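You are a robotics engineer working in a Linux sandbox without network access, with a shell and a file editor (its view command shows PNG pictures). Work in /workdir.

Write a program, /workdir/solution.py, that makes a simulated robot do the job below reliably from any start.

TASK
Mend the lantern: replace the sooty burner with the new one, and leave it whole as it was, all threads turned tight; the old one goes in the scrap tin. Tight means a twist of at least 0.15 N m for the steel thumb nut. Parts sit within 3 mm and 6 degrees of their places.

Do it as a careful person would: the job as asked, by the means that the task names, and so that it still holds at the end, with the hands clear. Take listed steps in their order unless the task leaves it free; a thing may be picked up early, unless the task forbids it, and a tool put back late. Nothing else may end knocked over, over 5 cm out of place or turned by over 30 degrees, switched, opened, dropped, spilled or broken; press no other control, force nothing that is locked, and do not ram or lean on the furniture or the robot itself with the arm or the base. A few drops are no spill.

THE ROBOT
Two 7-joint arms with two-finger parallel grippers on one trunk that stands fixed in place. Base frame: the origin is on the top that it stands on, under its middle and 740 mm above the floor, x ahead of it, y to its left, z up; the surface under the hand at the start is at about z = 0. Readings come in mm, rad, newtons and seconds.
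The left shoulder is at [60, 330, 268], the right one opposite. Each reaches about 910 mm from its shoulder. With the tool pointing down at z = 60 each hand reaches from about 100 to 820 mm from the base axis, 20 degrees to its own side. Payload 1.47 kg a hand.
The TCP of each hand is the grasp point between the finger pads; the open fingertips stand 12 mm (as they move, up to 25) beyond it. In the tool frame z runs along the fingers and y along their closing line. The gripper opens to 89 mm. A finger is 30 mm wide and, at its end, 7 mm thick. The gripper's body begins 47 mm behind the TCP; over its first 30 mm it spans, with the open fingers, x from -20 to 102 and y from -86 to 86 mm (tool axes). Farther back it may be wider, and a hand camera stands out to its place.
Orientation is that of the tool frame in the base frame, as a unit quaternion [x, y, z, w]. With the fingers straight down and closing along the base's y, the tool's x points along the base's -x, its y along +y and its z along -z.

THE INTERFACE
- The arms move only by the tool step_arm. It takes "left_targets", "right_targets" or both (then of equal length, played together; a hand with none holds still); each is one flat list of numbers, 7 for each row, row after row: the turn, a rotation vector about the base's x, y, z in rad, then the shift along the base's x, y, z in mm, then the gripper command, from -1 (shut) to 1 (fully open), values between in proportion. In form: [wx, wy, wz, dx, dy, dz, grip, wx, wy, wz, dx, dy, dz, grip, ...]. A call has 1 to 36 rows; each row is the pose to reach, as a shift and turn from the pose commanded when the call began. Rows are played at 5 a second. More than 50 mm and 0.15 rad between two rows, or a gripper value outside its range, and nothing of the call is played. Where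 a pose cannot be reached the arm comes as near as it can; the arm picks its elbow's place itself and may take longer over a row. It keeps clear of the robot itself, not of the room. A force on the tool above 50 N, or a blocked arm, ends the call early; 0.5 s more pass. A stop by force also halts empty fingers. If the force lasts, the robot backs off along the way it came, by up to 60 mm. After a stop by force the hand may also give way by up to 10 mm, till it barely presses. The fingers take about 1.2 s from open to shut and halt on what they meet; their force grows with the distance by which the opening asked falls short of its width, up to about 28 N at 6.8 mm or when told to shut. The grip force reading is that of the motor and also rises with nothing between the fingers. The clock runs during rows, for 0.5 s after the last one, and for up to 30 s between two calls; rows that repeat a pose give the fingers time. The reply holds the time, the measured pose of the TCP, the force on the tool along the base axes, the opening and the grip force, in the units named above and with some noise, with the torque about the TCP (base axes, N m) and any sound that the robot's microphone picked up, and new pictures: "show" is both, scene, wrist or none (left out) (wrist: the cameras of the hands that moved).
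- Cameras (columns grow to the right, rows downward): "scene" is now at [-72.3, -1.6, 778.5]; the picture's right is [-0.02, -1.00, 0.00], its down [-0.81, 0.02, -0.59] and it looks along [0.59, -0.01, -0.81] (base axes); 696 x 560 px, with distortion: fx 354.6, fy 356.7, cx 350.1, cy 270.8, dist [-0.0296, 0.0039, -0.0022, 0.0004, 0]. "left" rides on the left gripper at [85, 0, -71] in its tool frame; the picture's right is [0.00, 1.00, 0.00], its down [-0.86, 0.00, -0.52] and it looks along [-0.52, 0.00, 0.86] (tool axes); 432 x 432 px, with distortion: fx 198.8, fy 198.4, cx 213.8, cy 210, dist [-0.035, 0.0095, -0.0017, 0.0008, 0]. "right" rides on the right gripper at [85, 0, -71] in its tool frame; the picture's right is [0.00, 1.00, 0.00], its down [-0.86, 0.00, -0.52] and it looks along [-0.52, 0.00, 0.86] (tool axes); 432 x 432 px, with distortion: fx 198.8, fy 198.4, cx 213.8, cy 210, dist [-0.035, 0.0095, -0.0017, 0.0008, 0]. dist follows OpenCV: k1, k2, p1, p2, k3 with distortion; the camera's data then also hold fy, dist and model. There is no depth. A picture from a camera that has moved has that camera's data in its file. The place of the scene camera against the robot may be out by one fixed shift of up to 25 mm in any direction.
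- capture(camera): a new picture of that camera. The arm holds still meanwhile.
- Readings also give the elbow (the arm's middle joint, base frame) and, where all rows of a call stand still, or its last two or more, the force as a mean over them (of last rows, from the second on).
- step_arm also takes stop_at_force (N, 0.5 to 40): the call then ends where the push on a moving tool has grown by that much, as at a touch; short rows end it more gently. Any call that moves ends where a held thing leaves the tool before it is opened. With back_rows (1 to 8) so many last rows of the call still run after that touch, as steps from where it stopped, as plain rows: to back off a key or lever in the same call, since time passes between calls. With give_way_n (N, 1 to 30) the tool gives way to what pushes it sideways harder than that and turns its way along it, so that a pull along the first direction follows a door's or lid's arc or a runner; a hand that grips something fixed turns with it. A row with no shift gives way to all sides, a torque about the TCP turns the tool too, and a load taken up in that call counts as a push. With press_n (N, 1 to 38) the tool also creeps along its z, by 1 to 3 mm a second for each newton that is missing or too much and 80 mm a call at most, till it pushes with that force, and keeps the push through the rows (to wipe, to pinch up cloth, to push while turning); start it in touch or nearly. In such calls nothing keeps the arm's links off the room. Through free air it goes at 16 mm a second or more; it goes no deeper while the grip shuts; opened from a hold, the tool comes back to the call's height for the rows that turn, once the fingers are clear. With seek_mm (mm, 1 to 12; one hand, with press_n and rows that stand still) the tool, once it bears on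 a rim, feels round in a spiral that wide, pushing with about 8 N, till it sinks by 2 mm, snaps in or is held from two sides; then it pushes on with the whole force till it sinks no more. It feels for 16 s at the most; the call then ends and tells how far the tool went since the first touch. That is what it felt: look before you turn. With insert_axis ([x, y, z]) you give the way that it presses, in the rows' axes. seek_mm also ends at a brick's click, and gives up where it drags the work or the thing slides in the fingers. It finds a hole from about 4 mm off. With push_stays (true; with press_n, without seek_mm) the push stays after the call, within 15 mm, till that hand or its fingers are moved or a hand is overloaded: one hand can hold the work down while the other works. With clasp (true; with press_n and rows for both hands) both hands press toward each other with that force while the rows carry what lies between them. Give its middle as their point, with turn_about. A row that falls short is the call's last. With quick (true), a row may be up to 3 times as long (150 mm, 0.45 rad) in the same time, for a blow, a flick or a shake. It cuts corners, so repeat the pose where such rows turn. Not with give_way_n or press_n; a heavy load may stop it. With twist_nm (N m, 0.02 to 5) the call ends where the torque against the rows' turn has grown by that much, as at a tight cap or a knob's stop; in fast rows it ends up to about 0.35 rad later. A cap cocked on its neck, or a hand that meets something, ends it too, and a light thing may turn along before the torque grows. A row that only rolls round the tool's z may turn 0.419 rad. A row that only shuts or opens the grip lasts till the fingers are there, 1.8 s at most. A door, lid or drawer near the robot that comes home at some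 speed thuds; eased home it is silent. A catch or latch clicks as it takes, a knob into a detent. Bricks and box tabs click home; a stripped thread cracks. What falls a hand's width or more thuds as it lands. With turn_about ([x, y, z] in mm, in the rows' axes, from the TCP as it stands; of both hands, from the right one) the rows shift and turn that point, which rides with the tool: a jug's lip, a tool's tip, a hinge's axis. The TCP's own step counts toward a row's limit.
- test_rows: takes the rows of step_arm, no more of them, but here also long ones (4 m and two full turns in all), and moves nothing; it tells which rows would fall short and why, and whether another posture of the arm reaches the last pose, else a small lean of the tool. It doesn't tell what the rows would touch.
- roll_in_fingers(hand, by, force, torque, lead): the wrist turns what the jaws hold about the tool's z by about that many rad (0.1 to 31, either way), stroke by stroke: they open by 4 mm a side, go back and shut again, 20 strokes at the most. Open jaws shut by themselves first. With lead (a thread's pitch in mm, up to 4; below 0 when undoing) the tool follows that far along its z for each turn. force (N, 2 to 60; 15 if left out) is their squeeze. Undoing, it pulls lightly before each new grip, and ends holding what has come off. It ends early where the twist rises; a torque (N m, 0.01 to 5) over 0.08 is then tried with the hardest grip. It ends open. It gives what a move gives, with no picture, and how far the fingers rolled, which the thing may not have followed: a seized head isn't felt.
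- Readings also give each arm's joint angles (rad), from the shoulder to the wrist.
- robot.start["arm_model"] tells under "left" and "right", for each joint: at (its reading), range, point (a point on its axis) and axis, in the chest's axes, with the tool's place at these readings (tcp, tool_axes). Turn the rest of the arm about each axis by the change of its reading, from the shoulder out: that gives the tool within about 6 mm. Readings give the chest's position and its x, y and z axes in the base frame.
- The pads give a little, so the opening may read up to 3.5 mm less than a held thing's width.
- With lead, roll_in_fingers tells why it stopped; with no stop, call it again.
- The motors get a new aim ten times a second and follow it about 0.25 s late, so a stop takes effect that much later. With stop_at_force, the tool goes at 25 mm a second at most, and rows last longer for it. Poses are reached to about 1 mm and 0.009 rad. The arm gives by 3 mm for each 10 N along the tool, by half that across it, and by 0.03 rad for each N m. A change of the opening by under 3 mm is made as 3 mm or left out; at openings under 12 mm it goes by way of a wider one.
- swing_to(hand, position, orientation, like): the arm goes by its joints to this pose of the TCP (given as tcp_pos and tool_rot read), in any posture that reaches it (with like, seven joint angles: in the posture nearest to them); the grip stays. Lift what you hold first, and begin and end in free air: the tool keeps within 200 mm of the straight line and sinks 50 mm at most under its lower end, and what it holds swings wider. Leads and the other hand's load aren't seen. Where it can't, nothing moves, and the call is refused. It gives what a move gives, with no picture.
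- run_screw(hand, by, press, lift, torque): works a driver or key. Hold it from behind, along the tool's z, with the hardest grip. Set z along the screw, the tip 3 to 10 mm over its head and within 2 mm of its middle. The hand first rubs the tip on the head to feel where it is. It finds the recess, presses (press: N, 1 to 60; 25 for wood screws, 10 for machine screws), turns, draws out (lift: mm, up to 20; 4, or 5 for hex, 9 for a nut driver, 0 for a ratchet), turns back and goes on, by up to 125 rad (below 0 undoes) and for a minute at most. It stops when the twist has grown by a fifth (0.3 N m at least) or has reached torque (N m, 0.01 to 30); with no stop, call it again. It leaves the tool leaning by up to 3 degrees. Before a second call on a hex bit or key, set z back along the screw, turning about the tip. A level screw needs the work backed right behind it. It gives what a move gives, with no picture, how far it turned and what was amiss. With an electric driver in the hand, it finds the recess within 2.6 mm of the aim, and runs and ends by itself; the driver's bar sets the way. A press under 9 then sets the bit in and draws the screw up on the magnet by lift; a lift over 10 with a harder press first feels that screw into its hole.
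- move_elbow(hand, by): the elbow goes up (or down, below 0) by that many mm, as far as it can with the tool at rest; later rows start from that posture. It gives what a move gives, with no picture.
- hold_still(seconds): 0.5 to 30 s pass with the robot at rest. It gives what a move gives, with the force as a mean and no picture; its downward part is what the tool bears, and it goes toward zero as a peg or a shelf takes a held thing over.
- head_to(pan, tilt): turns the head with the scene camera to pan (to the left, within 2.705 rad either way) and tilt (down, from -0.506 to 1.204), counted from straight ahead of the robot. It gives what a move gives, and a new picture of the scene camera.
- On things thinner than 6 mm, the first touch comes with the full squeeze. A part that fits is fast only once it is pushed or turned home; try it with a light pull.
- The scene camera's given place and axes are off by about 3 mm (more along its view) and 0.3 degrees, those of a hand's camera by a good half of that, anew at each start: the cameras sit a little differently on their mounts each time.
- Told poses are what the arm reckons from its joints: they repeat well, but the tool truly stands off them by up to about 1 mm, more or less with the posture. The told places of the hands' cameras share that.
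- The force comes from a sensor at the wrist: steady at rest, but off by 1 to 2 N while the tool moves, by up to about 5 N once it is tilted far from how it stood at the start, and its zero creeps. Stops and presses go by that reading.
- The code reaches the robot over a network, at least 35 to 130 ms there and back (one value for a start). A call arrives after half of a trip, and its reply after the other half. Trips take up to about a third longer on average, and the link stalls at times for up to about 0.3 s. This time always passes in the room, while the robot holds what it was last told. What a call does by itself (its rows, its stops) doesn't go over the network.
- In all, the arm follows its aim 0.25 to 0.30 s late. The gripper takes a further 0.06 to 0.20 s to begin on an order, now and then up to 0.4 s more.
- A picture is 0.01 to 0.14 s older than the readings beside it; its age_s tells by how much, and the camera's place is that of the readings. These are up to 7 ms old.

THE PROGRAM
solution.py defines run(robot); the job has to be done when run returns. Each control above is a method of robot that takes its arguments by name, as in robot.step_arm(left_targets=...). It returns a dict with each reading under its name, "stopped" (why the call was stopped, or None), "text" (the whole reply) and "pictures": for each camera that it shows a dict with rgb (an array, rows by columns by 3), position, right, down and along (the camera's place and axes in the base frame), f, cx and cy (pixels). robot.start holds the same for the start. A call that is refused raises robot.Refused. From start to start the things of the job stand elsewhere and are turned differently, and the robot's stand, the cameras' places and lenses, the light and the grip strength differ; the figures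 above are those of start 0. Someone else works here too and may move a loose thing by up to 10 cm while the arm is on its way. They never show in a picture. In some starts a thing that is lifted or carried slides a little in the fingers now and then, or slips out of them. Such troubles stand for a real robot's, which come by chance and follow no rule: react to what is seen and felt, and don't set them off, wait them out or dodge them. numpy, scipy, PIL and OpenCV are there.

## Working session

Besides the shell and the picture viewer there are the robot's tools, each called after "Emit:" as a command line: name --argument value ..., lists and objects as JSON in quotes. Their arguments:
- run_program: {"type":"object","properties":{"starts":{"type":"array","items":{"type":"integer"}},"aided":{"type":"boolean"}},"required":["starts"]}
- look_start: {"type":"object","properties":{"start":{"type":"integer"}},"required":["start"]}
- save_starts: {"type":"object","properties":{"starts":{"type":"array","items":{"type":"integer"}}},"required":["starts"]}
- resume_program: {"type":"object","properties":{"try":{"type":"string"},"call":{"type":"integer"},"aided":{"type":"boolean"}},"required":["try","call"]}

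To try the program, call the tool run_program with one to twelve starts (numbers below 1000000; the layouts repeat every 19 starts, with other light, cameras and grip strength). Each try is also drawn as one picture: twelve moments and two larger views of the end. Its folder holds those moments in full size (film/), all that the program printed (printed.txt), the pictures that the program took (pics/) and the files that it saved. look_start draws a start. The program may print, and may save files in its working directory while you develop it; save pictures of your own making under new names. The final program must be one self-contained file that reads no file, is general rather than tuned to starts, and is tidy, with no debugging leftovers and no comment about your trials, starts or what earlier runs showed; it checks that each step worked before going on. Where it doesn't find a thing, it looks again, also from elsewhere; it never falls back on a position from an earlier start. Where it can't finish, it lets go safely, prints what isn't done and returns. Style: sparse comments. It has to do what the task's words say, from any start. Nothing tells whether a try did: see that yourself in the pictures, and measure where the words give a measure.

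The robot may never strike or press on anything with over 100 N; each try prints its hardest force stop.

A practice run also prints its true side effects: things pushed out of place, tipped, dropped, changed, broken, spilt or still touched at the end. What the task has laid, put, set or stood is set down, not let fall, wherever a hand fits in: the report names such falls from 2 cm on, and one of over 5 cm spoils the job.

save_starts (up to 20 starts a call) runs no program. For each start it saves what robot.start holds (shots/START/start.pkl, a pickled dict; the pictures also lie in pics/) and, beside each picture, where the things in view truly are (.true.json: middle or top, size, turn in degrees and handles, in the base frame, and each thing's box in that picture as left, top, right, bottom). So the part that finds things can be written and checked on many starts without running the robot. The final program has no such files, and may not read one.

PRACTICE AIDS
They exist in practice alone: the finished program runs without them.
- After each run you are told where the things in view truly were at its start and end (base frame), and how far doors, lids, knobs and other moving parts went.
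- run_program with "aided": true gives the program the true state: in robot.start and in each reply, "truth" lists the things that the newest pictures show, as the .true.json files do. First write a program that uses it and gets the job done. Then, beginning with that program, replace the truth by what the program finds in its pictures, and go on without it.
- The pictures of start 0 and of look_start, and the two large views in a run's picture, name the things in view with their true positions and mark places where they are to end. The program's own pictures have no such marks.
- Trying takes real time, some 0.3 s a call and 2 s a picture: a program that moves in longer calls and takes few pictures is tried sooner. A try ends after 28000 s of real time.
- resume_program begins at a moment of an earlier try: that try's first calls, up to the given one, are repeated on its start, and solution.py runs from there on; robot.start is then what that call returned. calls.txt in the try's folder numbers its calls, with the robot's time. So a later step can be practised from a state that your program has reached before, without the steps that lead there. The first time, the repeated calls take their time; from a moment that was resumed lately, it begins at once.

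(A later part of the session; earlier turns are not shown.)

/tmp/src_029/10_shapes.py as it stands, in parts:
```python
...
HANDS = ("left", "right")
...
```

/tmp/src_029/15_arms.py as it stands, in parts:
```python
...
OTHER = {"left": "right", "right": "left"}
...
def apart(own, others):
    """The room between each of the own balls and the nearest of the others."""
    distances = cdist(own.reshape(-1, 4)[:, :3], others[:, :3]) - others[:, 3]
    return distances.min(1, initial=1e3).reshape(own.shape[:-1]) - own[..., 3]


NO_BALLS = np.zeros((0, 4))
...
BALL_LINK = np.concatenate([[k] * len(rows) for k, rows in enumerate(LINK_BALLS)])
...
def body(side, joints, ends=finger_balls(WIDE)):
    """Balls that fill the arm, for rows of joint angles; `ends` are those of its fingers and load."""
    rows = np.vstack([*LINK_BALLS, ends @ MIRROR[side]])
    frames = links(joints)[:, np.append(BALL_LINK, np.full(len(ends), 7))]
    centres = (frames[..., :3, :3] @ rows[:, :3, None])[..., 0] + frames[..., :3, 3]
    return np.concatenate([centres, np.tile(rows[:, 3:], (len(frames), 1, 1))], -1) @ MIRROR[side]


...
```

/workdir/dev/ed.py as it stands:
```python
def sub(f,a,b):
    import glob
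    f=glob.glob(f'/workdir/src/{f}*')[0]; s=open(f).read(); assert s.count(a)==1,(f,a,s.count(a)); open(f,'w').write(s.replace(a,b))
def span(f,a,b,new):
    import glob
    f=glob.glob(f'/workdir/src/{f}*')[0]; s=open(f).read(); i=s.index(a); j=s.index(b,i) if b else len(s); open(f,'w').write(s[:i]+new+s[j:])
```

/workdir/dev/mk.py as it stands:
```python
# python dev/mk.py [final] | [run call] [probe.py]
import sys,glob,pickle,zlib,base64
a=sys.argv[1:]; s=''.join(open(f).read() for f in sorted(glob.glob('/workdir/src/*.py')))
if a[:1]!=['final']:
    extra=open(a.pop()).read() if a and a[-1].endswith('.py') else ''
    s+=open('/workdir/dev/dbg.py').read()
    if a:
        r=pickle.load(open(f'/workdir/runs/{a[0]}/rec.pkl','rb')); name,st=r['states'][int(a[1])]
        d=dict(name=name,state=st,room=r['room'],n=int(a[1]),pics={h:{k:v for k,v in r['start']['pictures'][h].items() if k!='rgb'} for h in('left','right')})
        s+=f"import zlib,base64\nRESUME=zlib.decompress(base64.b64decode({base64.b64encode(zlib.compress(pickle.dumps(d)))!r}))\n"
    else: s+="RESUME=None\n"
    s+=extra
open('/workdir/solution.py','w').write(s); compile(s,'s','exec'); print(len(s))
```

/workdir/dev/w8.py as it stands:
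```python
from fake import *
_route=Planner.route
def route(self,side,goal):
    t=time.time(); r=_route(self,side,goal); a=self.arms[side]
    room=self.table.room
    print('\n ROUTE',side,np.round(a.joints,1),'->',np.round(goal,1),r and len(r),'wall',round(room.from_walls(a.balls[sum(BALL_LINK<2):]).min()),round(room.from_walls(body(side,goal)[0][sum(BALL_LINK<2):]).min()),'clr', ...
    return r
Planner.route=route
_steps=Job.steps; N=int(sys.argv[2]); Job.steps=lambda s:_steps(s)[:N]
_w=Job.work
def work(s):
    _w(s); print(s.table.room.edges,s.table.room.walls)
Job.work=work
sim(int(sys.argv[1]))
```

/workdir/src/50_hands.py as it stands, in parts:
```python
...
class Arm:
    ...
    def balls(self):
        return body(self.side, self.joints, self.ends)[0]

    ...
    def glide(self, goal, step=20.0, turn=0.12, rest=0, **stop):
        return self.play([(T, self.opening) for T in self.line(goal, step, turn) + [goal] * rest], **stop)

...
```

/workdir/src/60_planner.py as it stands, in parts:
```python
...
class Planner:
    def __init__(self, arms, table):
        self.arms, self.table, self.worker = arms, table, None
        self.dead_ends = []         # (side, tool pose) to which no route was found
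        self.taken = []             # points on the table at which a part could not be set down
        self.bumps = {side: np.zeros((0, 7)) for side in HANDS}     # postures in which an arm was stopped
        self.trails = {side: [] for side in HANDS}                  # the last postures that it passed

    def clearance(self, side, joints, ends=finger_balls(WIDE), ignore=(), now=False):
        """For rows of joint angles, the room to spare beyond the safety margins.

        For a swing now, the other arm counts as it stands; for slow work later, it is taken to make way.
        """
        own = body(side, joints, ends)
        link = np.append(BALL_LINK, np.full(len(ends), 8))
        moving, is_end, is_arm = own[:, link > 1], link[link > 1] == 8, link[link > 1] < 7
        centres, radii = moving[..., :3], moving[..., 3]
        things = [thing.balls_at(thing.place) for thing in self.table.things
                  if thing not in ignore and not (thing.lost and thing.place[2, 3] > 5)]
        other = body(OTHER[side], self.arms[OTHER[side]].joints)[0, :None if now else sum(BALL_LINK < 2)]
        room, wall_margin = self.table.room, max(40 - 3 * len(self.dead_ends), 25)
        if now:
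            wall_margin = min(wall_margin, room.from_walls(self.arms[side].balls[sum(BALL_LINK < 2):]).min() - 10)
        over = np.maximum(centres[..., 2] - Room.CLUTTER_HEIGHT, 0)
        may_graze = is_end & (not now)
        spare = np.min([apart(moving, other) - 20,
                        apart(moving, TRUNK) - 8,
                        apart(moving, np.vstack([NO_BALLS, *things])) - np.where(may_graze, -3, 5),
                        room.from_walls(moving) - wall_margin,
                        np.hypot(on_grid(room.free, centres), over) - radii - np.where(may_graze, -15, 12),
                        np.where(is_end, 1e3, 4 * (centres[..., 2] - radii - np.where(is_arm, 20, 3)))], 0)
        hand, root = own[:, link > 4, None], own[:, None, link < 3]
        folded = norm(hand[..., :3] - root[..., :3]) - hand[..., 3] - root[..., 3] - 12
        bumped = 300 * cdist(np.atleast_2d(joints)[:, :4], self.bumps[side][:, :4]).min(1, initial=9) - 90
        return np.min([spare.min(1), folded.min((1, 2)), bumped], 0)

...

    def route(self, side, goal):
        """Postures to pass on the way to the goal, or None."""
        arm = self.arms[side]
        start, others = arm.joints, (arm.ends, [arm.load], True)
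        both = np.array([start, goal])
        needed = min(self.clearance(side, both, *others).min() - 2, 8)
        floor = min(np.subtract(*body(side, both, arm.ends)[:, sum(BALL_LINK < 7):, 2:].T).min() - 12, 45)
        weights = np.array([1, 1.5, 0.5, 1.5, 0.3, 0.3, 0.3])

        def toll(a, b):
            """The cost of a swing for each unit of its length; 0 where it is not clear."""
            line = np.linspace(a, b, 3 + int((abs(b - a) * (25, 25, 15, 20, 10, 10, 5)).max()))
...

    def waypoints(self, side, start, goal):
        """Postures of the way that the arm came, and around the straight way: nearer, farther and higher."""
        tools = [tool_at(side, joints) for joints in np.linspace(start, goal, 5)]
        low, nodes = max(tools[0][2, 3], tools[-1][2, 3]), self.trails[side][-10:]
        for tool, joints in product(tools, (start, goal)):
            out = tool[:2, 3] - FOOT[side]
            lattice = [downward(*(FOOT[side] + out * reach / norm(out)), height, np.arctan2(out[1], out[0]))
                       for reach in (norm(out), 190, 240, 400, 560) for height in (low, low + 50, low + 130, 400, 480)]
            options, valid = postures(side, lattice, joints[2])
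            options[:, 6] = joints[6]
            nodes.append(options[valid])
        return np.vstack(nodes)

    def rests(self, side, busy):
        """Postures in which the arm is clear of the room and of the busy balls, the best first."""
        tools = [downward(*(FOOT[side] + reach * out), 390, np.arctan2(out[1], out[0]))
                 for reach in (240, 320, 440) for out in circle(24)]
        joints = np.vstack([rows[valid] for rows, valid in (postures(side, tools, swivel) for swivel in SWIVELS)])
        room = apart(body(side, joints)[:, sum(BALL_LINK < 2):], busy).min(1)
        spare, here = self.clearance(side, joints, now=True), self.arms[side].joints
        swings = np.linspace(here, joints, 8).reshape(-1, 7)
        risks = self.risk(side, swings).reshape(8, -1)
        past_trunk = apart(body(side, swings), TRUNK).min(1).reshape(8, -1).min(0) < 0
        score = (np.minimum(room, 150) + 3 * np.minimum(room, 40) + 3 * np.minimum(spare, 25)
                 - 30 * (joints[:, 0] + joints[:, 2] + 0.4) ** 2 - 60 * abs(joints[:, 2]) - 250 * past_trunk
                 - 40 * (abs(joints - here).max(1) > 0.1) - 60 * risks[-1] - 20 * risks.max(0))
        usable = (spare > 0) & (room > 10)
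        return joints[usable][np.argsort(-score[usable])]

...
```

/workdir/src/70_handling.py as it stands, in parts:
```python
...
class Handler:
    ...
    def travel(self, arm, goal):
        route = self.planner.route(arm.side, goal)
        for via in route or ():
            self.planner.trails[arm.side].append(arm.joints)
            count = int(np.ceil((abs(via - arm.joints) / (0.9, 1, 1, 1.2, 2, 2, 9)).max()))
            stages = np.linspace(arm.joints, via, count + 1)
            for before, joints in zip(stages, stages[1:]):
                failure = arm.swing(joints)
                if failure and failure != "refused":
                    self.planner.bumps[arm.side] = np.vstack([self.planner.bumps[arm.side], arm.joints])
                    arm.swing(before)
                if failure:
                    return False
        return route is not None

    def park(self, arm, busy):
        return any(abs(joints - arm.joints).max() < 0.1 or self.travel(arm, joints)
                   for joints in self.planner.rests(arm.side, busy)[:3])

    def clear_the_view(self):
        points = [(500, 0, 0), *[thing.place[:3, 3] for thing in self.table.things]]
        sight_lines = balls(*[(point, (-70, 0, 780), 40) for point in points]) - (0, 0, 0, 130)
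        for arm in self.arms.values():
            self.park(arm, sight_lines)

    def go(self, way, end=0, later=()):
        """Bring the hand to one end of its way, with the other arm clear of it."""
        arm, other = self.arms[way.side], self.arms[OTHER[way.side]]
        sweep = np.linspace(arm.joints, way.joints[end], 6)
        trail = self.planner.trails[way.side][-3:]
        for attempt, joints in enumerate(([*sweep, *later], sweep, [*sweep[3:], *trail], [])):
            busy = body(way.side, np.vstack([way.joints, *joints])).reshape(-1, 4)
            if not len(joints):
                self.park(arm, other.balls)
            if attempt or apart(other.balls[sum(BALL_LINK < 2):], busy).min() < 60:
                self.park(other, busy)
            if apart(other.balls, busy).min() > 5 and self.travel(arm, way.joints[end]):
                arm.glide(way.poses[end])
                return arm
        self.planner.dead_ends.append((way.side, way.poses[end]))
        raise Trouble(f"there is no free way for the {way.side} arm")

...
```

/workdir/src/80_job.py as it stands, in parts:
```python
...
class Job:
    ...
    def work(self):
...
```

```bash
cd /workdir/dev; python - <<'E'
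from ed import *
span('70','    def park(self, arm, busy):','    def clear_the_view','''    def park(self, arm, busy, insist=True):
        """Rest the arm clear of the busy balls. If the other arm bars its way there, that one steps aside first."""
        other = self.arms[OTHER[arm.side]]
        for joints in self.planner.rests(arm.side, busy)[:3]:
            if abs(joints - arm.joints).max() < 0.1 or self.travel(arm, joints):
                return True
            if insist and self.park(other, self.planner.swept(arm.side, joints), False) and self.travel(arm, joints):
                return True
        return False

''')
span('70','        sweep = np.linspace(arm.joints, way.joints[end], 6)','        self.planner.dead_ends.append','''        at_work, ahead = (body(way.side, joints).reshape(-1, 4) for joints in (way.joints, [*way.joints, *later]))
        for attempt in range(4):
            on_the_way = self.planner.swept(way.side, way.joints[end]) if attempt < 3 else NO_BALLS
            busy = np.vstack([on_the_way, at_work if attempt else ahead])
            if attempt or apart(other.balls[sum(BALL_LINK < 2):], busy).min() < 60:
                self.park(other, busy)
            if apart(other.balls, at_work).min() > 5 and self.travel(arm, way.joints[end]):
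                arm.glide(way.poses[end])
                return arm
''')
sub('60','''ignore=(), now=False):
        """For rows of joint angles, the room to spare beyond the safety margins.

        For a swing now, the other arm counts as it stands; for slow work later, it is taken to make way.
        """''','''ignore=(), swing=False, alone=True):
        """For rows of joint angles, the room to spare beyond the safety margins.

        swing: for a swing from where the arm is, not for slow work. alone: the other arm is taken to make way.
        """''')
sub('60','[0, :None if now else sum(BALL_LINK < 2)]','[0, :sum(BALL_LINK < 2) if alone else None]')
sub('60','        if now:\n','        if swing:\n')
sub('60','is_end & (not now)','is_end & (not swing)')
sub('60','def route(self, side, goal):','def route(self, side, goal, alone=False):')
sub('60','(arm.ends, [arm.load], True)','(arm.ends, [arm.load], True, alone)')
sub('60','self.clearance(side, joints, now=True)','self.clearance(side, joints, swing=True, alone=False)')
sub('60','''    def waypoints(self''','''    def swept(self, side, goal):
        """Balls that fill the way which the arm would take to the goal if it were alone."""
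        stops = [self.arms[side].joints, *(self.route(side, goal, alone=True) or [goal])]
        return body(side, np.vstack([np.linspace(a, b, 6) for a, b in zip(stops, stops[1:])])).reshape(-1, 4)

    def waypoints(self''')
E
grep -n "now" ../src/60_planner.py; (timeout 570 python fake.py 12 4 7 17 0 1 2 5 6 > /tmp/f1.txt 2>&1 &  timeout 570 python fake.py 11 15 3 8 9 10 13 14 16 18 > /tmp/f2.txt 2>&1; wait); cat /tmp/f1.txt /tmp/f2.txt | paste - - | cut -c1-400
```

```text
12 lan:r fir:r sec:r hoo:r glo:r soo:r soo:l new:r While trying to fit the new burner: there is no free way for the right arm	new:r glo:r hoo:r fir:r sec:r lan:r The lantern is mended.
    calls 484 swings 70 pics 51 t 792 cpu 263 [  3.  -1. -16.]	4 lan:r fir:l sec:l hoo:l glo:l soo:l new:l glo:l hoo:l fir:l sec:l lan:l The lantern is mended.
    calls 458 swings 62 pics 47 t 759 cpu 47 [-8.  4.  0.]	7 <park/surve [-0.7 -0.9  0.4  2.2] r 59 59 138> lan:l fir:l <park/reach [-0.2 -0.1  0.4  1.7] r 128 74 74> sec:l <park/reach [-0.7 -0.9  0.4  2.2] r 74 74 128> hoo:l <park/reach [-0.2 -0.1  0.4  1.7] r 128 74 74> <park/put [-0.1  0.1  0.4  1. ] r 74 68 68> <park/put [-0.9 -0.7  0.4  1.6] r 68 66 121> glo:l soo:l new:l glo:l hoo:l fir:l se
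    calls 476 swings 79 pics 47 t 796 cpu 147 [-9.  4. -8.]	17 <park/surve [-0.7 -0.9  0.4  2.2] r 56 56 138> lan:l fir:l <park/put [-0.2 -0.1  0.4  1.7] r 136 79 79> sec:l <park/reach [ 0.4 -0.1  0.4  1.6] r 79 79 96> <park/reach [ 1.3 -0.1  0.4  1.7] r 91 77 77> hoo:l glo:l soo:l new:l glo:l hoo:l fir:l sec:l lan:l <park/succe [ 0.8 -0.1  0.4  1.5] r 77 77 92> The lantern is mended.
    calls 454 swings 57 pics 47 t 747 cpu 74 [-13.   1. -13.]	11 lan:r fir:r sec:r hoo:r glo:r soo:r new:r glo:r hoo:r fir:r sec:r lan:r The lantern is mended.
    calls 481 swings 84 pics 47 t 804 cpu 90 [-19.   3.   5.]	15 fir:r sec:l hoo:r glo:r soo:r new:r glo:r hoo:r fir:r sec:l The lantern is mended.
    calls 427 swings 57 pics 46 t 710 cpu 24 [ -2.   4. -12.]	3 lan:l fir:l sec:l hoo:l glo:l soo:l new:l glo:l hoo:l fir:l sec:l lan:l The lantern is mended.
    calls 455 swings 58 pics 47 t 762 cpu 67 [0. 0. 0.]	8 lan:r fir:r sec:r hoo:r glo:r soo:r new:r glo:r hoo:r fir:r sec:r lan:r The lantern is mended.
    calls 456 swings 59 pics 47 t 762 cpu 59 [ 9. 17. -1.]	9 lan:l fir:l sec:l hoo:l glo:l soo:l new:l glo:l hoo:l fir:l sec:l lan:l The lantern is mended.
    calls 456 swings 59 pics 47 t 765 cpu 80 [-6.  1. -3.]	10 fir:r sec:r hoo:r glo:r soo:r new:r glo:r hoo:r fir:r sec:r The lantern is mended.
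    calls 411 swings 45 pics 43 t 683 cpu 49 [  5.  -1. -14.]	13 lan:l fir:l sec:l hoo:l glo:l soo:l new:l glo:l hoo:l fir:l sec:l lan:l The lantern is mended.
    calls 446 swings 49 pics 47 t 740 cpu 64 [-1.  3. -1.]	14 <park/surve [-0.2 -0.6  0.3  2. ] r 69 69 114> lan:l fir:l sec:l hoo:l glo:l soo:l new:l glo:l hoo:l fir:l sec:l lan:l The lantern is mended.
    calls 448 swings 51 pics 47 t 735 cpu 65 [-16.   7. -14.]	16 <park/surve [ 0.  -0.1  0.4  1.7] r 59 59 91> fir:l sec:l hoo:l glo:l soo:l new:l glo:l hoo:l fir:l sec:l The lantern is mended.
    calls 413 swings 47 pics 43 t 687 cpu 48 [-12.  -5. -12.]	
```

```bash
cd /workdir/dev; python - <<'E'
from ed import *
span('70','        at_work, ahead = (body','        self.planner.dead_ends.append','''        at_work = body(way.side, way.joints).reshape(-1, 4)
        ahead = body(way.side, [*np.linspace(arm.joints, way.joints[end], 6), *way.joints, *later]).reshape(-1, 4)
        if apart(other.balls[sum(BALL_LINK < 2):], ahead).min() < 60:
            self.park(other, ahead, insist=False)
        for attempt in range(4):
            if attempt:
                on_the_way = self.planner.swept(way.side, way.joints[end]) if attempt < 3 else NO_BALLS
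                self.park(other, np.vstack([on_the_way, at_work]))
            if apart(other.balls, at_work).min() > 5 and self.travel(arm, way.joints[end]):
                arm.glide(way.poses[end])
                return arm
''')
E
sed -i 's/def route(self,side,goal):/def route(self,side,goal,alone=False):/; s/_route(self,side,goal)/_route(self,side,goal,alone)/; s/ ROUTE.,side,/ ROUTE'"'"',side,alone,/' w8.py; timeout 400 python w8.py 12 8 | tail -52 | cut -c1-200
```

```text
 ROUTE left False [ 1.   0.1  0.4  2.3 -0.1  0.7  0.3] -> [ 0.5 -0.1  0.   1.7  0.   1.6  0. ] None wall 89 79 clr [22. 39.] other [ 0.5 -0.5  0.   2. ] 2.2 
 ROUTE left True [ 1.   0.1  0.4  2.3 -0.1  0.7  0.3] -> [ 0.5 -0.1  0.   1.7  0.   1.6  0. ] 1 wall 89 79 clr [22. 39.] other [ 0.5 -0.5  0.   2. ] 0.0 
 ROUTE right False [ 0.5 -0.5  0.   2.   0.   1.6  0. ] -> [ 1.8 -0.1  0.   1.7  0.   1.6  0. ] None wall 51 85 clr [11.  3.] other [1.  0.1 0.4 2.3] 2.9 
 ROUTE right False [ 0.5 -0.5  0.   2.   0.   1.6  0. ] -> [ 1.3 -0.1  0.4  1.7  0.1  1.6 -0. ] None wall 51 105 clr [11.  3.] other [1.  0.1 0.4 2.3] 3.8 
 ROUTE right False [ 0.5 -0.5  0.   2.   0.   1.6  0. ] -> [ 2.3 -0.1 -0.4  1.7 -0.1  1.6  0. ] None wall 51 81 clr [11.  3.] other [1.  0.1 0.4 2.3] 3.3 
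 ROUTE left False [ 1.   0.1  0.4  2.3 -0.1  0.7  0.3] -> [ 1.  -0.1 -0.4  1.7 -0.1  1.6  0. ] None wall 89 67 clr [22. 27.] other [ 0.5 -0.5  0.   2. ] 2.3 
 ROUTE left True [ 1.   0.1  0.4  2.3 -0.1  0.7  0.3] -> [ 1.  -0.1 -0.4  1.7 -0.1  1.6  0. ] 1 wall 89 67 clr [22. 27.] other [ 0.5 -0.5  0.   2. ] 0.0 
 ROUTE right False [ 0.5 -0.5  0.   2.   0.   1.6  0. ] -> [ 1.8 -0.1  0.   1.7  0.   1.6  0. ] None wall 51 85 clr [11.  3.] other [1.  0.1 0.4 2.3] 3.1 
 ROUTE right False [ 0.5 -0.5  0.   2.   0.   1.6  0. ] -> [ 1.3 -0.1  0.4  1.7  0.1  1.6 -0. ] None wall 51 105 clr [11.  3.] other [1.  0.1 0.4 2.3] 3.7 
 ROUTE right False [ 0.5 -0.5  0.   2.   0.   1.6  0. ] -> [ 2.3 -0.1 -0.4  1.7 -0.1  1.6  0. ] None wall 51 81 clr [11.  3.] other [1.  0.1 0.4 2.3] 3.1 
 ROUTE left False [ 1.   0.1  0.4  2.3 -0.1  0.7  0.3] -> [ 0.8 -0.1 -0.4  1.7 -0.1  1.6  0. ] None wall 89 75 clr [22. 35.] other [ 0.5 -0.5  0.   2. ] 2.7 
 ROUTE left True [ 1.   0.1  0.4  2.3 -0.1  0.7  0.3] -> [ 0.8 -0.1 -0.4  1.7 -0.1  1.6  0. ] 2 wall 89 75 clr [22. 35.] other [ 0.5 -0.5  0.   2. ] 0.6 
 ROUTE right False [ 0.5 -0.5  0.   2.   0.   1.6  0. ] -> [ 1.8 -0.1  0.   1.7  0.   1.6  0. ] None wall 51 85 clr [11.  3.] other [1.  0.1 0.4 2.3] 2.9 
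 ROUTE right False [ 0.5 -0.5  0.   2.   0.   1.6  0. ] -> [ 1.3 -0.1  0.4  1.7  0.1  1.6 -0. ] None wall 51 105 clr [11.  3.] other [1.  0.1 0.4 2.3] 3.5 
 ROUTE right False [ 0.5 -0.5  0.   2.   0.   1.6  0. ] -> [ 2.3 -0.1 -0.4  1.7 -0.1  1.6  0. ] None wall 51 81 clr [11.  3.] other [1.  0.1 0.4 2.3] 3.2 While trying to fit the new burner: there is n

 ROUTE left False [ 1.   0.1  0.4  2.3 -0.1  0.7  0.3] -> [-0.3 -0.1  0.   1.7  0.   1.6 -0. ] None wall 89 74 clr [22. 37.] other [ 0.5 -0.5  0.   2. ] 3.6 
 ROUTE left False [ 1.   0.1  0.4  2.3 -0.1  0.7  0.3] -> [ 0.  -0.1  0.   1.7  0.   1.6 -0. ] None wall 89 85 clr [22. 48.] other [ 0.5 -0.5  0.   2. ] 3.2 
 ROUTE left False [ 1.   0.1  0.4  2.3 -0.1  0.7  0.3] -> [-0.5 -0.1  0.   1.7  0.   1.6  0. ] None wall 89 64 clr [22. 27.] other [ 0.5 -0.5  0.   2. ] 4.1 
 ROUTE right False [ 0.5 -0.5  0.   2.   0.   1.6  0. ] -> [ 1.  -0.3  0.   2.2  0.   1.3 -0. ] 1 wall 51 95 clr [14. 58.] other [1.  0.1 0.4 2.3] 0.9 new:r 
 ROUTE left False [ 1.   0.1  0.4  2.3 -0.1  0.7  0.3] -> [ 0.5 -0.1  0.   1.7  0.   1.6  0. ] None wall 89 79 clr [22. 42.] other [ 1.  -0.3  0.   2.2] 0.3 
 ROUTE left False [ 1.   0.1  0.4  2.3 -0.1  0.7  0.3] -> [ 0.8 -0.1 -0.4  1.7 -0.1  1.6  0. ] None wall 89 75 clr [22. 38.] other [ 1.  -0.3  0.   2.2] 0.5 
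 ROUTE left False [ 1.   0.1  0.4  2.3 -0.1  0.7  0.3] -> [ 0.5 -0.1 -0.4  1.7 -0.1  1.6  0. ] None wall 89 76 clr [22. 39.] other [ 1.  -0.3  0.   2.2] 0.6 
 ROUTE right True [ 1.  -0.3  0.   2.2  0.   1.3 -0. ] -> [1.4 0.3 0.  2.  0.  0.8 0.9] 1 wall 95 143 clr [58. 19.] other [1.  0.1 0.4 2.3] 0.0 
 ROUTE left False [ 1.   0.1  0.4  2.3 -0.1  0.7  0.3] -> [ 0.5 -0.1  0.   1.7  0.   1.6  0. ] None wall 89 79 clr [22. 42.] other [ 1.  -0.3  0.   2.2] 0.3 
 ROUTE left True [ 1.   0.1  0.4  2.3 -0.1  0.7  0.3] -> [ 0.5 -0.1  0.   1.7  0.   1.6  0. ] 1 wall 89 79 clr [22. 42.] other [ 1.  -0.3  0.   2.2] 0.0 
 ROUTE right False [ 1.  -0.3  0.   2.2  0.   1.3 -0. ] -> [ 1.8 -0.1  0.   1.7  0.   1.6  0. ] None wall 95 85 clr [58.  3.] other [1.  0.1 0.4 2.3] 2.0 
 ROUTE right False [ 1.  -0.3  0.   2.2  0.   1.3 -0. ] -> [ 1.3 -0.1  0.4  1.7  0.1  1.6 -0. ] None wall 95 105 clr [58.  3.] other [1.  0.1 0.4 2.3] 1.7 
 ROUTE right False [ 1.  -0.3  0.   2.2  0.   1.3 -0. ] -> [ 2.3 -0.1 -0.4  1.7 -0.1  1.6  0. ] None wall 95 81 clr [58.  3.] other [1.  0.1 0.4 2.3] 1.7 
 ROUTE left False [ 1.   0.1  0.4  2.3 -0.1  0.7  0.3] -> [ 0.8 -0.1 -0.4  1.7 -0.1  1.6  0. ] None wall 89 75 clr [22. 38.] other [ 1.  -0.3  0.   2.2] 0.5 
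 ROUTE left True [ 1.   0.1  0.4  2.3 -0.1  0.7  0.3] -> [ 0.8 -0.1 -0.4  1.7 -0.1  1.6  0. ] 2 wall 89 75 clr [22. 38.] other [ 1.  -0.3  0.   2.2] 0.7 
 ROUTE right False [ 1.  -0.3  0.   2.2  0.   1.3 -0. ] -> [ 1.8 -0.1  0.   1.7  0.   1.6  0. ] None wall 95 85 clr [58.  3.] other [1.  0.1 0.4 2.3] 2.6 
 ROUTE right False [ 1.  -0.3  0.   2.2  0.   1.3 -0. ] -> [ 1.3 -0.1  0.4  1.7  0.1  1.6 -0. ] None wall 95 105 clr [58.  3.] other [1.  0.1 0.4 2.3] 2.1 
 ROUTE right False [ 1.  -0.3  0.   2.2  0.   1.3 -0. ] -> [ 2.3 -0.1 -0.4  1.7 -0.1  1.6  0. ] None wall 95 81 clr [58.  3.] other [1.  0.1 0.4 2.3] 2.0 
 ROUTE left False [ 1.   0.1  0.4  2.3 -0.1  0.7  0.3] -> [ 0.5 -0.1 -0.4  1.7 -0.1  1.6  0. ] None wall 89 76 clr [22. 39.] other [ 1.  -0.3  0.   2.2] 0.6 
 ROUTE left True [ 1.   0.1  0.4  2.3 -0.1  0.7  0.3] -> [ 0.5 -0.1 -0.4  1.7 -0.1  1.6  0. ] 2 wall 89 76 clr [22. 39.] other [ 1.  -0.3  0.   2.2] 0.8 
 ROUTE right False [ 1.  -0.3  0.   2.2  0.   1.3 -0. ] -> [ 1.8 -0.1  0.   1.7  0.   1.6  0. ] None wall 95 85 clr [58.  3.] other [1.  0.1 0.4 2.3] 2.5 
 ROUTE right False [ 1.  -0.3  0.   2.2  0.   1.3 -0. ] -> [ 1.3 -0.1  0.4  1.7  0.1  1.6 -0. ] None wall 95 105 clr [58.  3.] other [1.  0.1 0.4 2.3] 1.9 
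 ROUTE right False [ 1.  -0.3  0.   2.2  0.   1.3 -0. ] -> [ 0.5 -0.5  0.   2.   0.   1.6  0. ] 1 wall 95 51 clr [58. 14.] other [1.  0.1 0.4 2.3] 0.8 
 ROUTE left False [ 1.   0.1  0.4  2.3 -0.1  0.7  0.3] -> [ 0.5 -0.1 -0.4  1.7 -0.1  1.6  0. ] None wall 89 76 clr [22. 39.] other [ 0.5 -0.5  0.   2. ] 3.5 
 ROUTE right True [ 0.5 -0.5  0.   2.   0.   1.6  0. ] -> [1.4 0.3 0.  2.  0.  0.8 0.9] 1 wall 51 143 clr [14. 19.] other [1.  0.1 0.4 2.3] 0.0 
 ROUTE left False [ 1.   0.1  0.4  2.3 -0.1  0.7  0.3] -> [ 0.8 -0.1 -0.4  1.7 -0.1  1.6  0. ] 3 wall 89 75 clr [22. 38.] other [ 0.5 -0.5  0.   2. ] 2.8 
 ROUTE right False [ 0.5 -0.5  0.   2.   0.   1.6  0. ] -> [1.4 0.3 0.  2.  0.  0.8 0.9] 1 wall 51 143 clr [14. 19.] other [ 0.8 -0.1 -0.4  1.7] 0.0 
 ROUTE right False [1.4 0.4 0.  2.  0.  0.8 0.9] -> [ 1.  -0.2  0.   2.2  0.   1.1  0.9] 1 wall 144 113 clr [34. 25.] other [ 0.8 -0.1 -0.4  1.7] 0.0 The lantern is mended.
[[  0.69   0.72 960.  ]
 [ -0.72   0.69 365.  ]
 [ -0.69  -0.72 430.  ]
 [  0.72  -0.69 535.  ]] [[  0.69   0.72 960.  ]
 [ -0.72   0.69 365.  ]
 [ -0.69  -0.72 430.  ]
 [  0.72  -0.69 535.  ]]
    calls 276 swings 53 pics 33 t 451 cpu 196 [  3.  -1. -16.]
```

```bash
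cd /workdir/dev; python - <<'E'
from ed import *
span('70','    def park(self, arm, busy, insist','    def clear_the_view','''    def park(self, arm, busy):
        return any(abs(joints - arm.joints).max() < 0.1 or self.travel(arm, joints)
                   for joints in self.planner.rests(arm.side, busy)[:3])

    def untangle(self, arm, busy):
        """Park the arm. For as long as the other one bars its way, both go back the way that they came."""
        trail = self.planner.trail[-10:]
        while not self.park(arm, busy) and trail:
            mover, joints = trail.pop()
            if self.planner.clearance(mover.side, joints, mover.ends, [mover.load], swing=True, alone=False)[0] > 0:
                self.travel(mover, joints)

''')
span('70','        if apart(other.balls[sum(BALL_LINK < 2):], ahead)','            if apart(other.balls, at_work)','''        for attempt in range(4):
            if attempt == 2:
                self.untangle(other, at_work)
            elif attempt:
                self.park(other, np.vstack([at_work, self.planner.swept(way.side, way.joints[end])]))
            elif apart(other.balls[sum(BALL_LINK < 2):], ahead).min() < 60:
                self.park(other, ahead)
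''')
sub('70','self.planner.trails[arm.side].append(arm.joints)','self.planner.trail.append((arm, arm.joints))')
sub('60','''        self.trails = {side: [] for side in HANDS}                  # the last postures that it passed
''','')
sub('60','''        self.taken = []  ''','''        self.trail = []             # (arm, joints) from which each swing began
        self.taken = []  ''')
sub('60','''        low, nodes = max(tools[0][2, 3], tools[-1][2, 3]), self.trails[side][-10:]
''','''        low = max(tools[0][2, 3], tools[-1][2, 3])
        nodes = [joints for arm, joints in self.trail if arm.side == side][-10:]
''')
E
(timeout 570 python fake.py 12 4 > /tmp/f1.txt 2>&1 &  timeout 570 python fake.py 11 15 3 7 > /tmp/f2.txt 2>&1; wait); cat /tmp/f1.txt /tmp/f2.txt | cut -c1-400; cd ..; python dev/mk.py
```

```text
12 lan:r fir:r sec:r hoo:r glo:r soo:r soo:l new:r glo:r hoo:r fir:r sec:r lan:r The lantern is mended.
    calls 481 swings 70 pics 50 t 790 cpu 73 [  3.  -1. -16.]
4 lan:r fir:l sec:l hoo:l glo:l soo:l new:l glo:l hoo:l fir:l sec:l lan:l The lantern is mended.
    calls 456 swings 60 pics 47 t 755 cpu 30 [-8.  4.  0.]
11 lan:r fir:r sec:r hoo:r glo:r soo:r new:r glo:r hoo:r fir:r sec:r lan:r The lantern is mended.
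    calls 477 swings 80 pics 47 t 796 cpu 57 [-19.   3.   5.]
15 fir:r sec:l hoo:r glo:r soo:r new:r glo:r hoo:r fir:r sec:l The lantern is mended.
    calls 427 swings 57 pics 46 t 710 cpu 19 [ -2.   4. -12.]
3 lan:l fir:l sec:l hoo:l glo:l soo:l new:l glo:l hoo:l fir:l sec:l lan:l The lantern is mended.
    calls 455 swings 58 pics 47 t 762 cpu 44 [0. 0. 0.]
7 <<genexpr>/clear [-0.7 -0.9  0.4  2.2] r 59 59 138> lan:l fir:l <<genexpr>/untan [-0.2 -0.1  0.4  1.7] r 121 74 74> sec:l <<genexpr>/go [-0.7 -0.9  0.4  2.2] r 74 74 128> hoo:l <<genexpr>/go [-0.2 -0.1  0.4  1.7] r 128 74 74> <<genexpr>/go [-0.1  0.1  0.4  1. ] r 74 68 68> <<genexpr>/go [-0.9 -0.7  0.4  1.6] r 68 66 121> glo:l soo:l new:l glo:l hoo:l fir:l sec:l lan:l The lantern is mended.
    calls 453 swings 56 pics 47 t 750 cpu 88 [-9.  4. -8.]
105111
```

Emit:
run_program --starts '[243,244,230,259,254,264,258,248,250,251,253,256]' --aided true

```text
start 243: the program ran to its end; ended at 968 s after 526 calls; force stops 0; side effects: none; picture: runs/032_start243/film.png
truly, at the start (base frame, mm): lantern base middle [345.0, -16.0, 84.0], turned 65.0 degrees; new burner middle [100.0, -71.0, 21.0], turned -100.0 degrees; lantern globe middle [345.0, -16.0, 100.0], turned 65.0 degrees; lantern hood middle [345.0, -16.0, 178.0], turned 65.0 degrees; steel thumb nut middle [323.0, -63.0, 163.0], turned 65.0 degrees; steel thumb nut middle [367.0, 32.0, 163.0], turned 65.0 degrees; sooty burner middle [350.0, -18.0, 57.0], turned 65.0 degrees; lan scrap top [160.0, 56.0, 4.0], turned 125.0 degrees; lantern leaflet middle [336.0, -479.0, 133.0], turned 115.0 degrees; scrap tin middle [160.0, 56.0, 14.0], turned 125.0 degrees
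truly, at the end (base frame, mm): lantern base middle [345.0, -12.0, 84.0], turned 66.0 degrees; new burner middle [350.0, -15.0, 57.0], turned 65.0 degrees; lantern globe middle [344.0, -13.0, 100.0], turned 65.0 degrees; lantern hood middle [345.0, -12.0, 178.0], turned 65.0 degrees; steel thumb nut middle [323.0, -60.0, 163.0], turned 119.0 degrees; steel thumb nut middle [366.0, 35.0, 163.0], turned 76.0 degrees; sooty burner middle [158.0, 57.0, 25.0], turned 127.0 degrees; lan scrap top [160.0, 56.0, 4.0], turned 125.0 degrees; lantern leaflet middle [336.0, -479.0, 133.0], turned 115.0 degrees; scrap tin middle [160.0, 56.0, 14.0], turned 125.0 degrees
[526] The lantern is mended.

start 244: the program ran to its end; ended at 947 s after 521 calls; force stops 0; side effects: none; picture: runs/032_start244/film.png
truly, at the start (base frame, mm): lantern base middle [595.0, 88.0, 84.0], turned 173.0 degrees; new burner middle [389.0, 54.0, 21.0], turned -162.0 degrees; lantern globe middle [595.0, 88.0, 100.0], turned 173.0 degrees; lantern hood middle [595.0, 88.0, 178.0], turned 173.0 degrees; steel thumb nut middle [647.0, 82.0, 163.0], turned 173.0 degrees; steel thumb nut middle [543.0, 93.0, 163.0], turned 173.0 degrees; sooty burner middle [596.0, 94.0, 57.0], turned 173.0 degrees; lan scrap top [359.0, -103.0, 4.0], turned -172.0 degrees; scrap tin middle [359.0, -103.0, 14.0], turned -172.0 degrees
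truly, at the end (base frame, mm): lantern base middle [596.0, 89.0, 84.0], turned 171.0 degrees; new burner middle [598.0, 95.0, 57.0], turned 169.0 degrees; lantern globe middle [597.0, 88.0, 100.0], turned 171.0 degrees; lantern hood middle [597.0, 89.0, 178.0], turned 171.0 degrees; steel thumb nut middle [647.0, 81.0, 163.0], turned -177.0 degrees; steel thumb nut middle [545.0, 97.0, 163.0], turned -88.0 degrees; sooty burner middle [360.0, -103.0, 25.0], turned 98.0 degrees; lan scrap top [359.0, -103.0, 4.0], turned -172.0 degrees; scrap tin middle [359.0, -103.0, 14.0], turned -172.0 degrees
[521] The lantern is mended.

start 230: the program ran to its end; ended at 793 s after 454 calls; force stops 0; side effects: none; picture: runs/032_start230/film.png
truly, at the start (base frame, mm): lantern base middle [684.0, 32.0, 84.0], turned -131.0 degrees; new burner middle [445.0, -33.0, 21.0], turned -134.0 degrees; lantern globe middle [684.0, 32.0, 100.0], turned -131.0 degrees; lantern hood middle [684.0, 32.0, 178.0], turned -131.0 degrees; steel thumb nut middle [718.0, 72.0, 163.0], turned -131.0 degrees; steel thumb nut middle [650.0, -7.0, 163.0], turned -131.0 degrees; sooty burner middle [679.0, 36.0, 57.0], turned -131.0 degrees; lan scrap top [297.0, 103.0, 4.0], turned 149.0 degrees; scrap tin middle [297.0, 103.0, 14.0], turned 149.0 degrees
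truly, at the end (base frame, mm): lantern base middle [626.0, 126.0, 84.0], turned -129.0 degrees; new burner middle [621.0, 131.0, 57.0], turned -131.0 degrees; lantern globe middle [526.0, -47.0, 36.0], turned -143.0 degrees; lantern hood middle [345.0, -190.0, 34.0], turned -129.0 degrees; steel thumb nut middle [484.0, 91.0, 8.0], turned -107.0 degrees; steel thumb nut middle [489.0, 229.0, 8.0], turned -109.0 degrees; sooty burner middle [296.0, 105.0, 25.0], turned 148.0 degrees; lan scrap top [297.0, 103.0, 4.0], turned 149.0 degrees
[127] While trying to take off the first thumb nut: the first thumb nut slipped out of the fingers
[335] While trying to fit the globe: the globe slipped out of the fingers
[370] While trying to fit the globe: the globe is not where it was
[408] While trying to fit the globe: the globe found nothing to stand on
[416] While trying to fit the globe: the globe found nothing to stand on
[424] While trying to fit the globe: the globe found nothing to stand on
[432] While trying to fit the globe: the globe found nothing to stand on
[440] While trying to fit the globe: the globe found nothing to stand on
[448] While trying to let go safely: the globe found nothing to stand on
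[454] Not done: fit the globe; fit the hood; fit the first thumb nut; fit the second thumb nut; stand the lantern where it stood; move the hands clear

start 259: the program ran to its end; ended at 481 s after 271 calls; force stops 0; side effects: none; picture: runs/032_start259/film.png
truly, at the start (base frame, mm): lantern base middle [291.0, 74.0, 84.0], turned -139.0 degrees; new burner middle [140.0, 188.0, 21.0], turned -114.0 degrees; lantern globe middle [291.0, 74.0, 100.0], turned -139.0 degrees; lantern hood middle [291.0, 74.0, 178.0], turned -139.0 degrees; steel thumb nut middle [330.0, 108.0, 163.0], turned -139.0 degrees; steel thumb nut middle [252.0, 40.0, 163.0], turned -139.0 degrees; sooty burner middle [287.0, 79.0, 57.0], turned -139.0 degrees; lan scrap top [95.0, -116.0, 4.0], turned -170.0 degrees; lantern leaflet middle [599.0, 292.0, 133.0], turned -145.0 degrees; scrap tin middle [95.0, -116.0, 14.0], turned -170.0 degrees
truly, at the end (base frame, mm): lantern base middle [273.0, -48.0, 84.0], turned -138.0 degrees; new burner middle [140.0, 188.0, 21.0], turned -114.0 degrees; lantern globe middle [273.0, -48.0, 100.0], turned -138.0 degrees; lantern hood middle [274.0, -49.0, 178.0], turned -138.0 degrees; steel thumb nut middle [450.0, -16.0, 8.0], turned -116.0 degrees; steel thumb nut middle [310.0, 125.0, 8.0], turned -115.0 degrees; sooty burner middle [269.0, -43.0, 57.0], turned -138.0 degrees; lan scrap top [95.0, -116.0, 4.0], turned -170.0 degrees; lantern leaflet middle [599.0, 292.0, 133.0], turned -145.0 degrees
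[236] While trying to take off the hood: there is no free way for the left arm
[240] While trying to take off the hood: there is no free way for the left arm
[244] While trying to take off the hood: there is no free way for the left arm
[248] While trying to take off the hood: there is no free way for the left arm
[252] While trying to take off the hood: there is no free way for the left arm
[256] While trying to take off the hood: there is no free way for the left arm
[260] While trying to take off the hood: there is no free way for the left arm
[264] While trying to let go safely: there is no free way for the left arm
[271] Not done: take off the hood; take off the globe; put the sooty burner in the scrap tin; fit the new burner; fit the globe; fit the hood; fit the first thumb nut; fit the second thumb nut; stand the lantern where it stood; move the hands clear

start 254: the program ran to its end; ended at 1209 s after 627 calls; force stops 0; side effects: none; picture: runs/032_start254/film.png
truly, at the start (base frame, mm): lantern base middle [620.0, -7.0, 84.0], turned -158.0 degrees; new burner middle [569.0, 137.0, 21.0], turned 82.0 degrees; lantern globe middle [620.0, -7.0, 100.0], turned -158.0 degrees; lantern hood middle [620.0, -7.0, 178.0], turned -158.0 degrees; steel thumb nut middle [668.0, 13.0, 163.0], turned -158.0 degrees; steel thumb nut middle [572.0, -26.0, 163.0], turned -158.0 degrees; sooty burner middle [617.0, -1.0, 57.0], turned -158.0 degrees; lan scrap top [401.0, 13.0, 4.0], turned 12.0 degrees; scrap tin middle [401.0, 13.0, 14.0], turned 12.0 degrees
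truly, at the end (base frame, mm): lantern base middle [621.0, -9.0, 84.0], turned -158.0 degrees; new burner middle [619.0, -3.0, 57.0], turned -158.0 degrees; lantern globe middle [622.0, -9.0, 100.0], turned -158.0 degrees; lantern hood middle [622.0, -9.0, 178.0], turned -158.0 degrees; steel thumb nut middle [669.0, 10.0, 163.0], turned -147.0 degrees; steel thumb nut middle [572.0, -28.0, 163.0], turned -147.0 degrees; sooty burner middle [402.0, 15.0, 25.0], turned -168.0 degrees; lan scrap top [401.0, 13.0, 4.0], turned 12.0 degrees
[627] The lantern is mended.

start 264: the program ran to its end; ended at 1029 s after 553 calls; force stops 0; side effects: none; picture: runs/032_start264/film.png
truly, at the start (base frame, mm): lantern base middle [506.0, -82.0, 84.0], turned 179.0 degrees; new burner middle [489.0, 98.0, 21.0], turned -136.0 degrees; lantern globe middle [506.0, -82.0, 100.0], turned 179.0 degrees; lantern hood middle [506.0, -82.0, 178.0], turned 179.0 degrees; steel thumb nut middle [558.0, -83.0, 163.0], turned 179.0 degrees; steel thumb nut middle [454.0, -81.0, 163.0], turned 179.0 degrees; sooty burner middle [506.0, -75.0, 57.0], turned 179.0 degrees; lan scrap top [300.0, 37.0, 4.0], turned -158.0 degrees; scrap tin middle [300.0, 37.0, 14.0], turned -158.0 degrees
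truly, at the end (base frame, mm): lantern base middle [505.0, -81.0, 84.0], turned 179.0 degrees; new burner middle [505.0, -75.0, 57.0], turned 179.0 degrees; lantern globe middle [506.0, -81.0, 100.0], turned 179.0 degrees; lantern hood middle [506.0, -81.0, 178.0], turned 179.0 degrees; steel thumb nut middle [557.0, -82.0, 163.0], turned -172.0 degrees; steel thumb nut middle [453.0, -80.0, 163.0], turned -170.0 degrees; sooty burner middle [300.0, 38.0, 25.0], turned 112.0 degrees; lan scrap top [300.0, 37.0, 4.0], turned -158.0 degrees; scrap tin middle [300.0, 37.0, 14.0], turned -158.0 degrees
[553] The lantern is mended.

start 258: the program ran to its end; ended at 1079 s after 583 calls; force stops 0; side effects: none; picture: runs/032_start258/film.png
truly, at the start (base frame, mm): lantern base middle [194.0, -78.0, 84.0], turned 58.0 degrees; new burner middle [-88.0, -97.0, 21.0], turned -164.0 degrees; lantern globe middle [194.0, -78.0, 100.0], turned 58.0 degrees; lantern hood middle [194.0, -78.0, 178.0], turned 58.0 degrees; steel thumb nut middle [167.0, -122.0, 163.0], turned 58.0 degrees; steel thumb nut middle [222.0, -34.0, 163.0], turned 58.0 degrees; sooty burner middle [200.0, -81.0, 57.0], turned 58.0 degrees; lan scrap top [89.0, 82.0, 4.0], turned 124.0 degrees
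truly, at the end (base frame, mm): lantern base middle [193.0, -77.0, 84.0], turned 58.0 degrees; new burner middle [199.0, -80.0, 57.0], turned 57.0 degrees; lantern globe middle [193.0, -77.0, 100.0], turned 58.0 degrees; lantern hood middle [193.0, -78.0, 178.0], turned 58.0 degrees; steel thumb nut middle [166.0, -122.0, 163.0], turned 70.0 degrees; steel thumb nut middle [220.0, -33.0, 163.0], turned 68.0 degrees; sooty burner middle [88.0, 82.0, 25.0], turned 125.0 degrees; lan scrap top [89.0, 82.0, 4.0], turned 124.0 degrees
[307] While trying to fit the new burner: the new burner is not where it was
[583] The lantern is mended.

start 248: the program ran to its end; ended at 1006 s after 564 calls; force stops 0; side effects: none; picture: runs/032_start248/film.png
truly, at the start (base frame, mm): lantern base middle [330.0, 72.0, 84.0], turned -134.0 degrees; new burner middle [128.0, 25.0, 21.0], turned -80.0 degrees; lantern globe middle [330.0, 72.0, 100.0], turned -134.0 degrees; lantern hood middle [330.0, 72.0, 178.0], turned -134.0 degrees; steel thumb nut middle [366.0, 110.0, 163.0], turned -134.0 degrees; steel thumb nut middle [294.0, 35.0, 163.0], turned -134.0 degrees; sooty burner middle [325.0, 77.0, 57.0], turned -134.0 degrees; lan scrap top [66.0, -136.0, 4.0], turned -148.0 degrees; lantern leaflet middle [608.0, 4.0, 133.0], turned -138.0 degrees
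truly, at the end (base frame, mm): lantern base middle [326.0, 75.0, 84.0], turned -134.0 degrees; new burner middle [321.0, 79.0, 57.0], turned -134.0 degrees; lantern globe middle [325.0, 74.0, 100.0], turned -130.0 degrees; lantern hood middle [325.0, 75.0, 178.0], turned -135.0 degrees; steel thumb nut middle [362.0, 112.0, 163.0], turned -124.0 degrees; steel thumb nut middle [289.0, 38.0, 163.0], turned -126.0 degrees; sooty burner middle [67.0, -136.0, 25.0], turned 77.0 degrees; lan scrap top [66.0, -136.0, 4.0], turned -148.0 degrees
[287] While trying to fit the new burner: the new burner is not where it was
[564] The lantern is mended.

start 250: the program ran to its end; ended at 1053 s after 558 calls; force stops 0; side effects: none; picture: runs/032_start250/film.png
truly, at the start (base frame, mm): lantern base middle [38.0, 187.0, 84.0], turned -101.0 degrees; new burner middle [212.0, 52.0, 21.0], turned 144.0 degrees; lantern globe middle [38.0, 187.0, 100.0], turned -101.0 degrees; lantern hood middle [38.0, 187.0, 178.0], turned -101.0 degrees; steel thumb nut middle [48.0, 238.0, 163.0], turned -101.0 degrees; steel thumb nut middle [28.0, 136.0, 163.0], turned -101.0 degrees; sooty burner middle [32.0, 189.0, 57.0], turned -101.0 degrees; lan scrap top [83.0, -143.0, 4.0], turned -105.0 degrees; lantern leaflet middle [350.0, 487.0, 133.0], turned -88.0 degrees
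truly, at the end (base frame, mm): lantern base middle [36.0, 187.0, 84.0], turned -100.0 degrees; new burner middle [29.0, 188.0, 57.0], turned -100.0 degrees; lantern globe middle [36.0, 187.0, 100.0], turned -100.0 degrees; lantern hood middle [35.0, 187.0, 178.0], turned -100.0 degrees; steel thumb nut middle [45.0, 238.0, 163.0], turned -89.0 degrees; steel thumb nut middle [27.0, 135.0, 163.0], turned -89.0 degrees; sooty burner middle [83.0, -142.0, 25.0], turned 166.0 degrees; lan scrap top [83.0, -143.0, 4.0], turned -105.0 degrees; lantern leaflet middle [350.0, 487.0, 133.0], turned -88.0 degrees
[558] The lantern is mended.

start 251: the program ran to its end; ended at 959 s after 526 calls; force stops 0; side effects: none; picture: runs/032_start251/film.png
truly, at the start (base frame, mm): lantern base middle [170.0, 116.0, 84.0], turned -90.0 degrees; new burner middle [132.0, -17.0, 21.0], turned -7.0 degrees; lantern globe middle [170.0, 116.0, 100.0], turned -90.0 degrees; lantern hood middle [170.0, 116.0, 178.0], turned -90.0 degrees; steel thumb nut middle [171.0, 168.0, 163.0], turned -90.0 degrees; steel thumb nut middle [170.0, 64.0, 163.0], turned -90.0 degrees; sooty burner middle [164.0, 116.0, 57.0], turned -90.0 degrees; lan scrap top [315.0, -247.0, 4.0], turned -98.0 degrees; lantern leaflet middle [514.0, 283.0, 133.0], turned -97.0 degrees
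truly, at the end (base frame, mm): lantern base middle [179.0, 115.0, 84.0], turned -102.0 degrees; new burner middle [173.0, 116.0, 57.0], turned -100.0 degrees; lantern globe middle [179.0, 115.0, 100.0], turned -102.0 degrees; lantern hood middle [179.0, 116.0, 178.0], turned -101.0 degrees; steel thumb nut middle [189.0, 166.0, 163.0], turned -90.0 degrees; steel thumb nut middle [168.0, 64.0, 163.0], turned -90.0 degrees; sooty burner middle [316.0, -246.0, 25.0], turned 171.0 degrees; lan scrap top [315.0, -247.0, 4.0], turned -98.0 degrees; lantern leaflet middle [514.0, 283.0, 133.0], turned -97.0 degrees; scrap tin middle [315.0, -247.0, 14.0], turned -98.0 degrees
[526] The lantern is mended.

start 253: the program ran to its end; ended at 1052 s after 553 calls; force stops 0; side effects: none; picture: runs/032_start253/film.png
truly, at the start (base frame, mm): lantern base middle [100.0, 151.0, 84.0], turned -124.0 degrees; new burner middle [386.0, -63.0, 21.0], turned 87.0 degrees; lantern globe middle [100.0, 151.0, 100.0], turned -124.0 degrees; lantern hood middle [100.0, 151.0, 178.0], turned -124.0 degrees; steel thumb nut middle [129.0, 194.0, 163.0], turned -124.0 degrees; steel thumb nut middle [71.0, 108.0, 163.0], turned -124.0 degrees; sooty burner middle [95.0, 155.0, 57.0], turned -124.0 degrees; lan scrap top [218.0, -80.0, 4.0], turned -67.0 degrees; lantern leaflet middle [447.0, 440.0, 133.0], turned -89.0 degrees; scrap tin middle [218.0, -80.0, 14.0], turned -67.0 degrees
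truly, at the end (base frame, mm): lantern base middle [101.0, 152.0, 84.0], turned -124.0 degrees; new burner middle [95.0, 155.0, 57.0], turned -125.0 degrees; lantern globe middle [100.0, 152.0, 100.0], turned -124.0 degrees; lantern hood middle [101.0, 153.0, 178.0], turned -123.0 degrees; steel thumb nut middle [130.0, 195.0, 163.0], turned -114.0 degrees; steel thumb nut middle [72.0, 108.0, 163.0], turned -114.0 degrees; sooty burner middle [217.0, -79.0, 25.0], turned -112.0 degrees; lan scrap top [218.0, -80.0, 4.0], turned -67.0 degrees; lantern leaflet middle [447.0, 440.0, 133.0], turned -89.0 degrees
[553] The lantern is mended.

start 256: the program ran to its end; ended at 564 s after 297 calls; force stops 0; side effects: none; picture: runs/032_start256/film.png
truly, at the start (base frame, mm): lantern base middle [250.0, 345.0, 84.0], turned -43.0 degrees; new burner middle [232.0, 142.0, 21.0], turned 87.0 degrees; lantern globe middle [250.0, 345.0, 100.0], turned -43.0 degrees; lantern hood middle [250.0, 345.0, 178.0], turned -43.0 degrees; steel thumb nut middle [212.0, 381.0, 163.0], turned -43.0 degrees; steel thumb nut middle [288.0, 310.0, 163.0], turned -43.0 degrees; sooty burner middle [245.0, 341.0, 57.0], turned -43.0 degrees; lan scrap top [157.0, -8.0, 4.0], turned -147.0 degrees; scrap tin middle [157.0, -8.0, 14.0], turned -147.0 degrees
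truly, at the end (base frame, mm): lantern base middle [330.0, -193.0, 84.0], turned -42.0 degrees; new burner middle [232.0, 142.0, 21.0], turned 87.0 degrees; lantern globe middle [520.0, -120.0, 50.0], turned -43.0 degrees; lantern hood middle [345.0, 55.0, 34.0], turned -42.0 degrees; steel thumb nut middle [311.0, -50.0, 8.0], turned -21.0 degrees; steel thumb nut middle [416.0, -50.0, 8.0], turned -21.0 degrees; sooty burner middle [325.0, -197.0, 57.0], turned -45.0 degrees; lan scrap top [157.0, -8.0, 4.0], turned -147.0 degrees; lantern leaflet middle [552.0, 357.0, 133.0], turned -94.0 degrees
[267] While trying to put the sooty burner in the scrap tin: the sooty burner slipped out of the fingers
[296] While trying to put the sooty burner in the scrap tin: neither hand can get at the sooty burner
[296] While trying to put the sooty burner in the scrap tin: neither hand can get at the sooty burner
[296] While trying to put the sooty burner in the scrap tin: neither hand can get at the sooty burner
[296] While trying to put the sooty burner in the scrap tin: neither hand can get at the sooty burner
[296] While trying to put the sooty burner in the scrap tin: neither hand can get at the sooty burner
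[296] While trying to put the sooty burner in the scrap tin: neither hand can get at the sooty burner
[297] Not done: put the sooty burner in the scrap tin; fit the new burner; fit the globe; fit the hood; fit the first thumb nut; fit the second thumb nut; stand the lantern where it stood; move the hands clear
```

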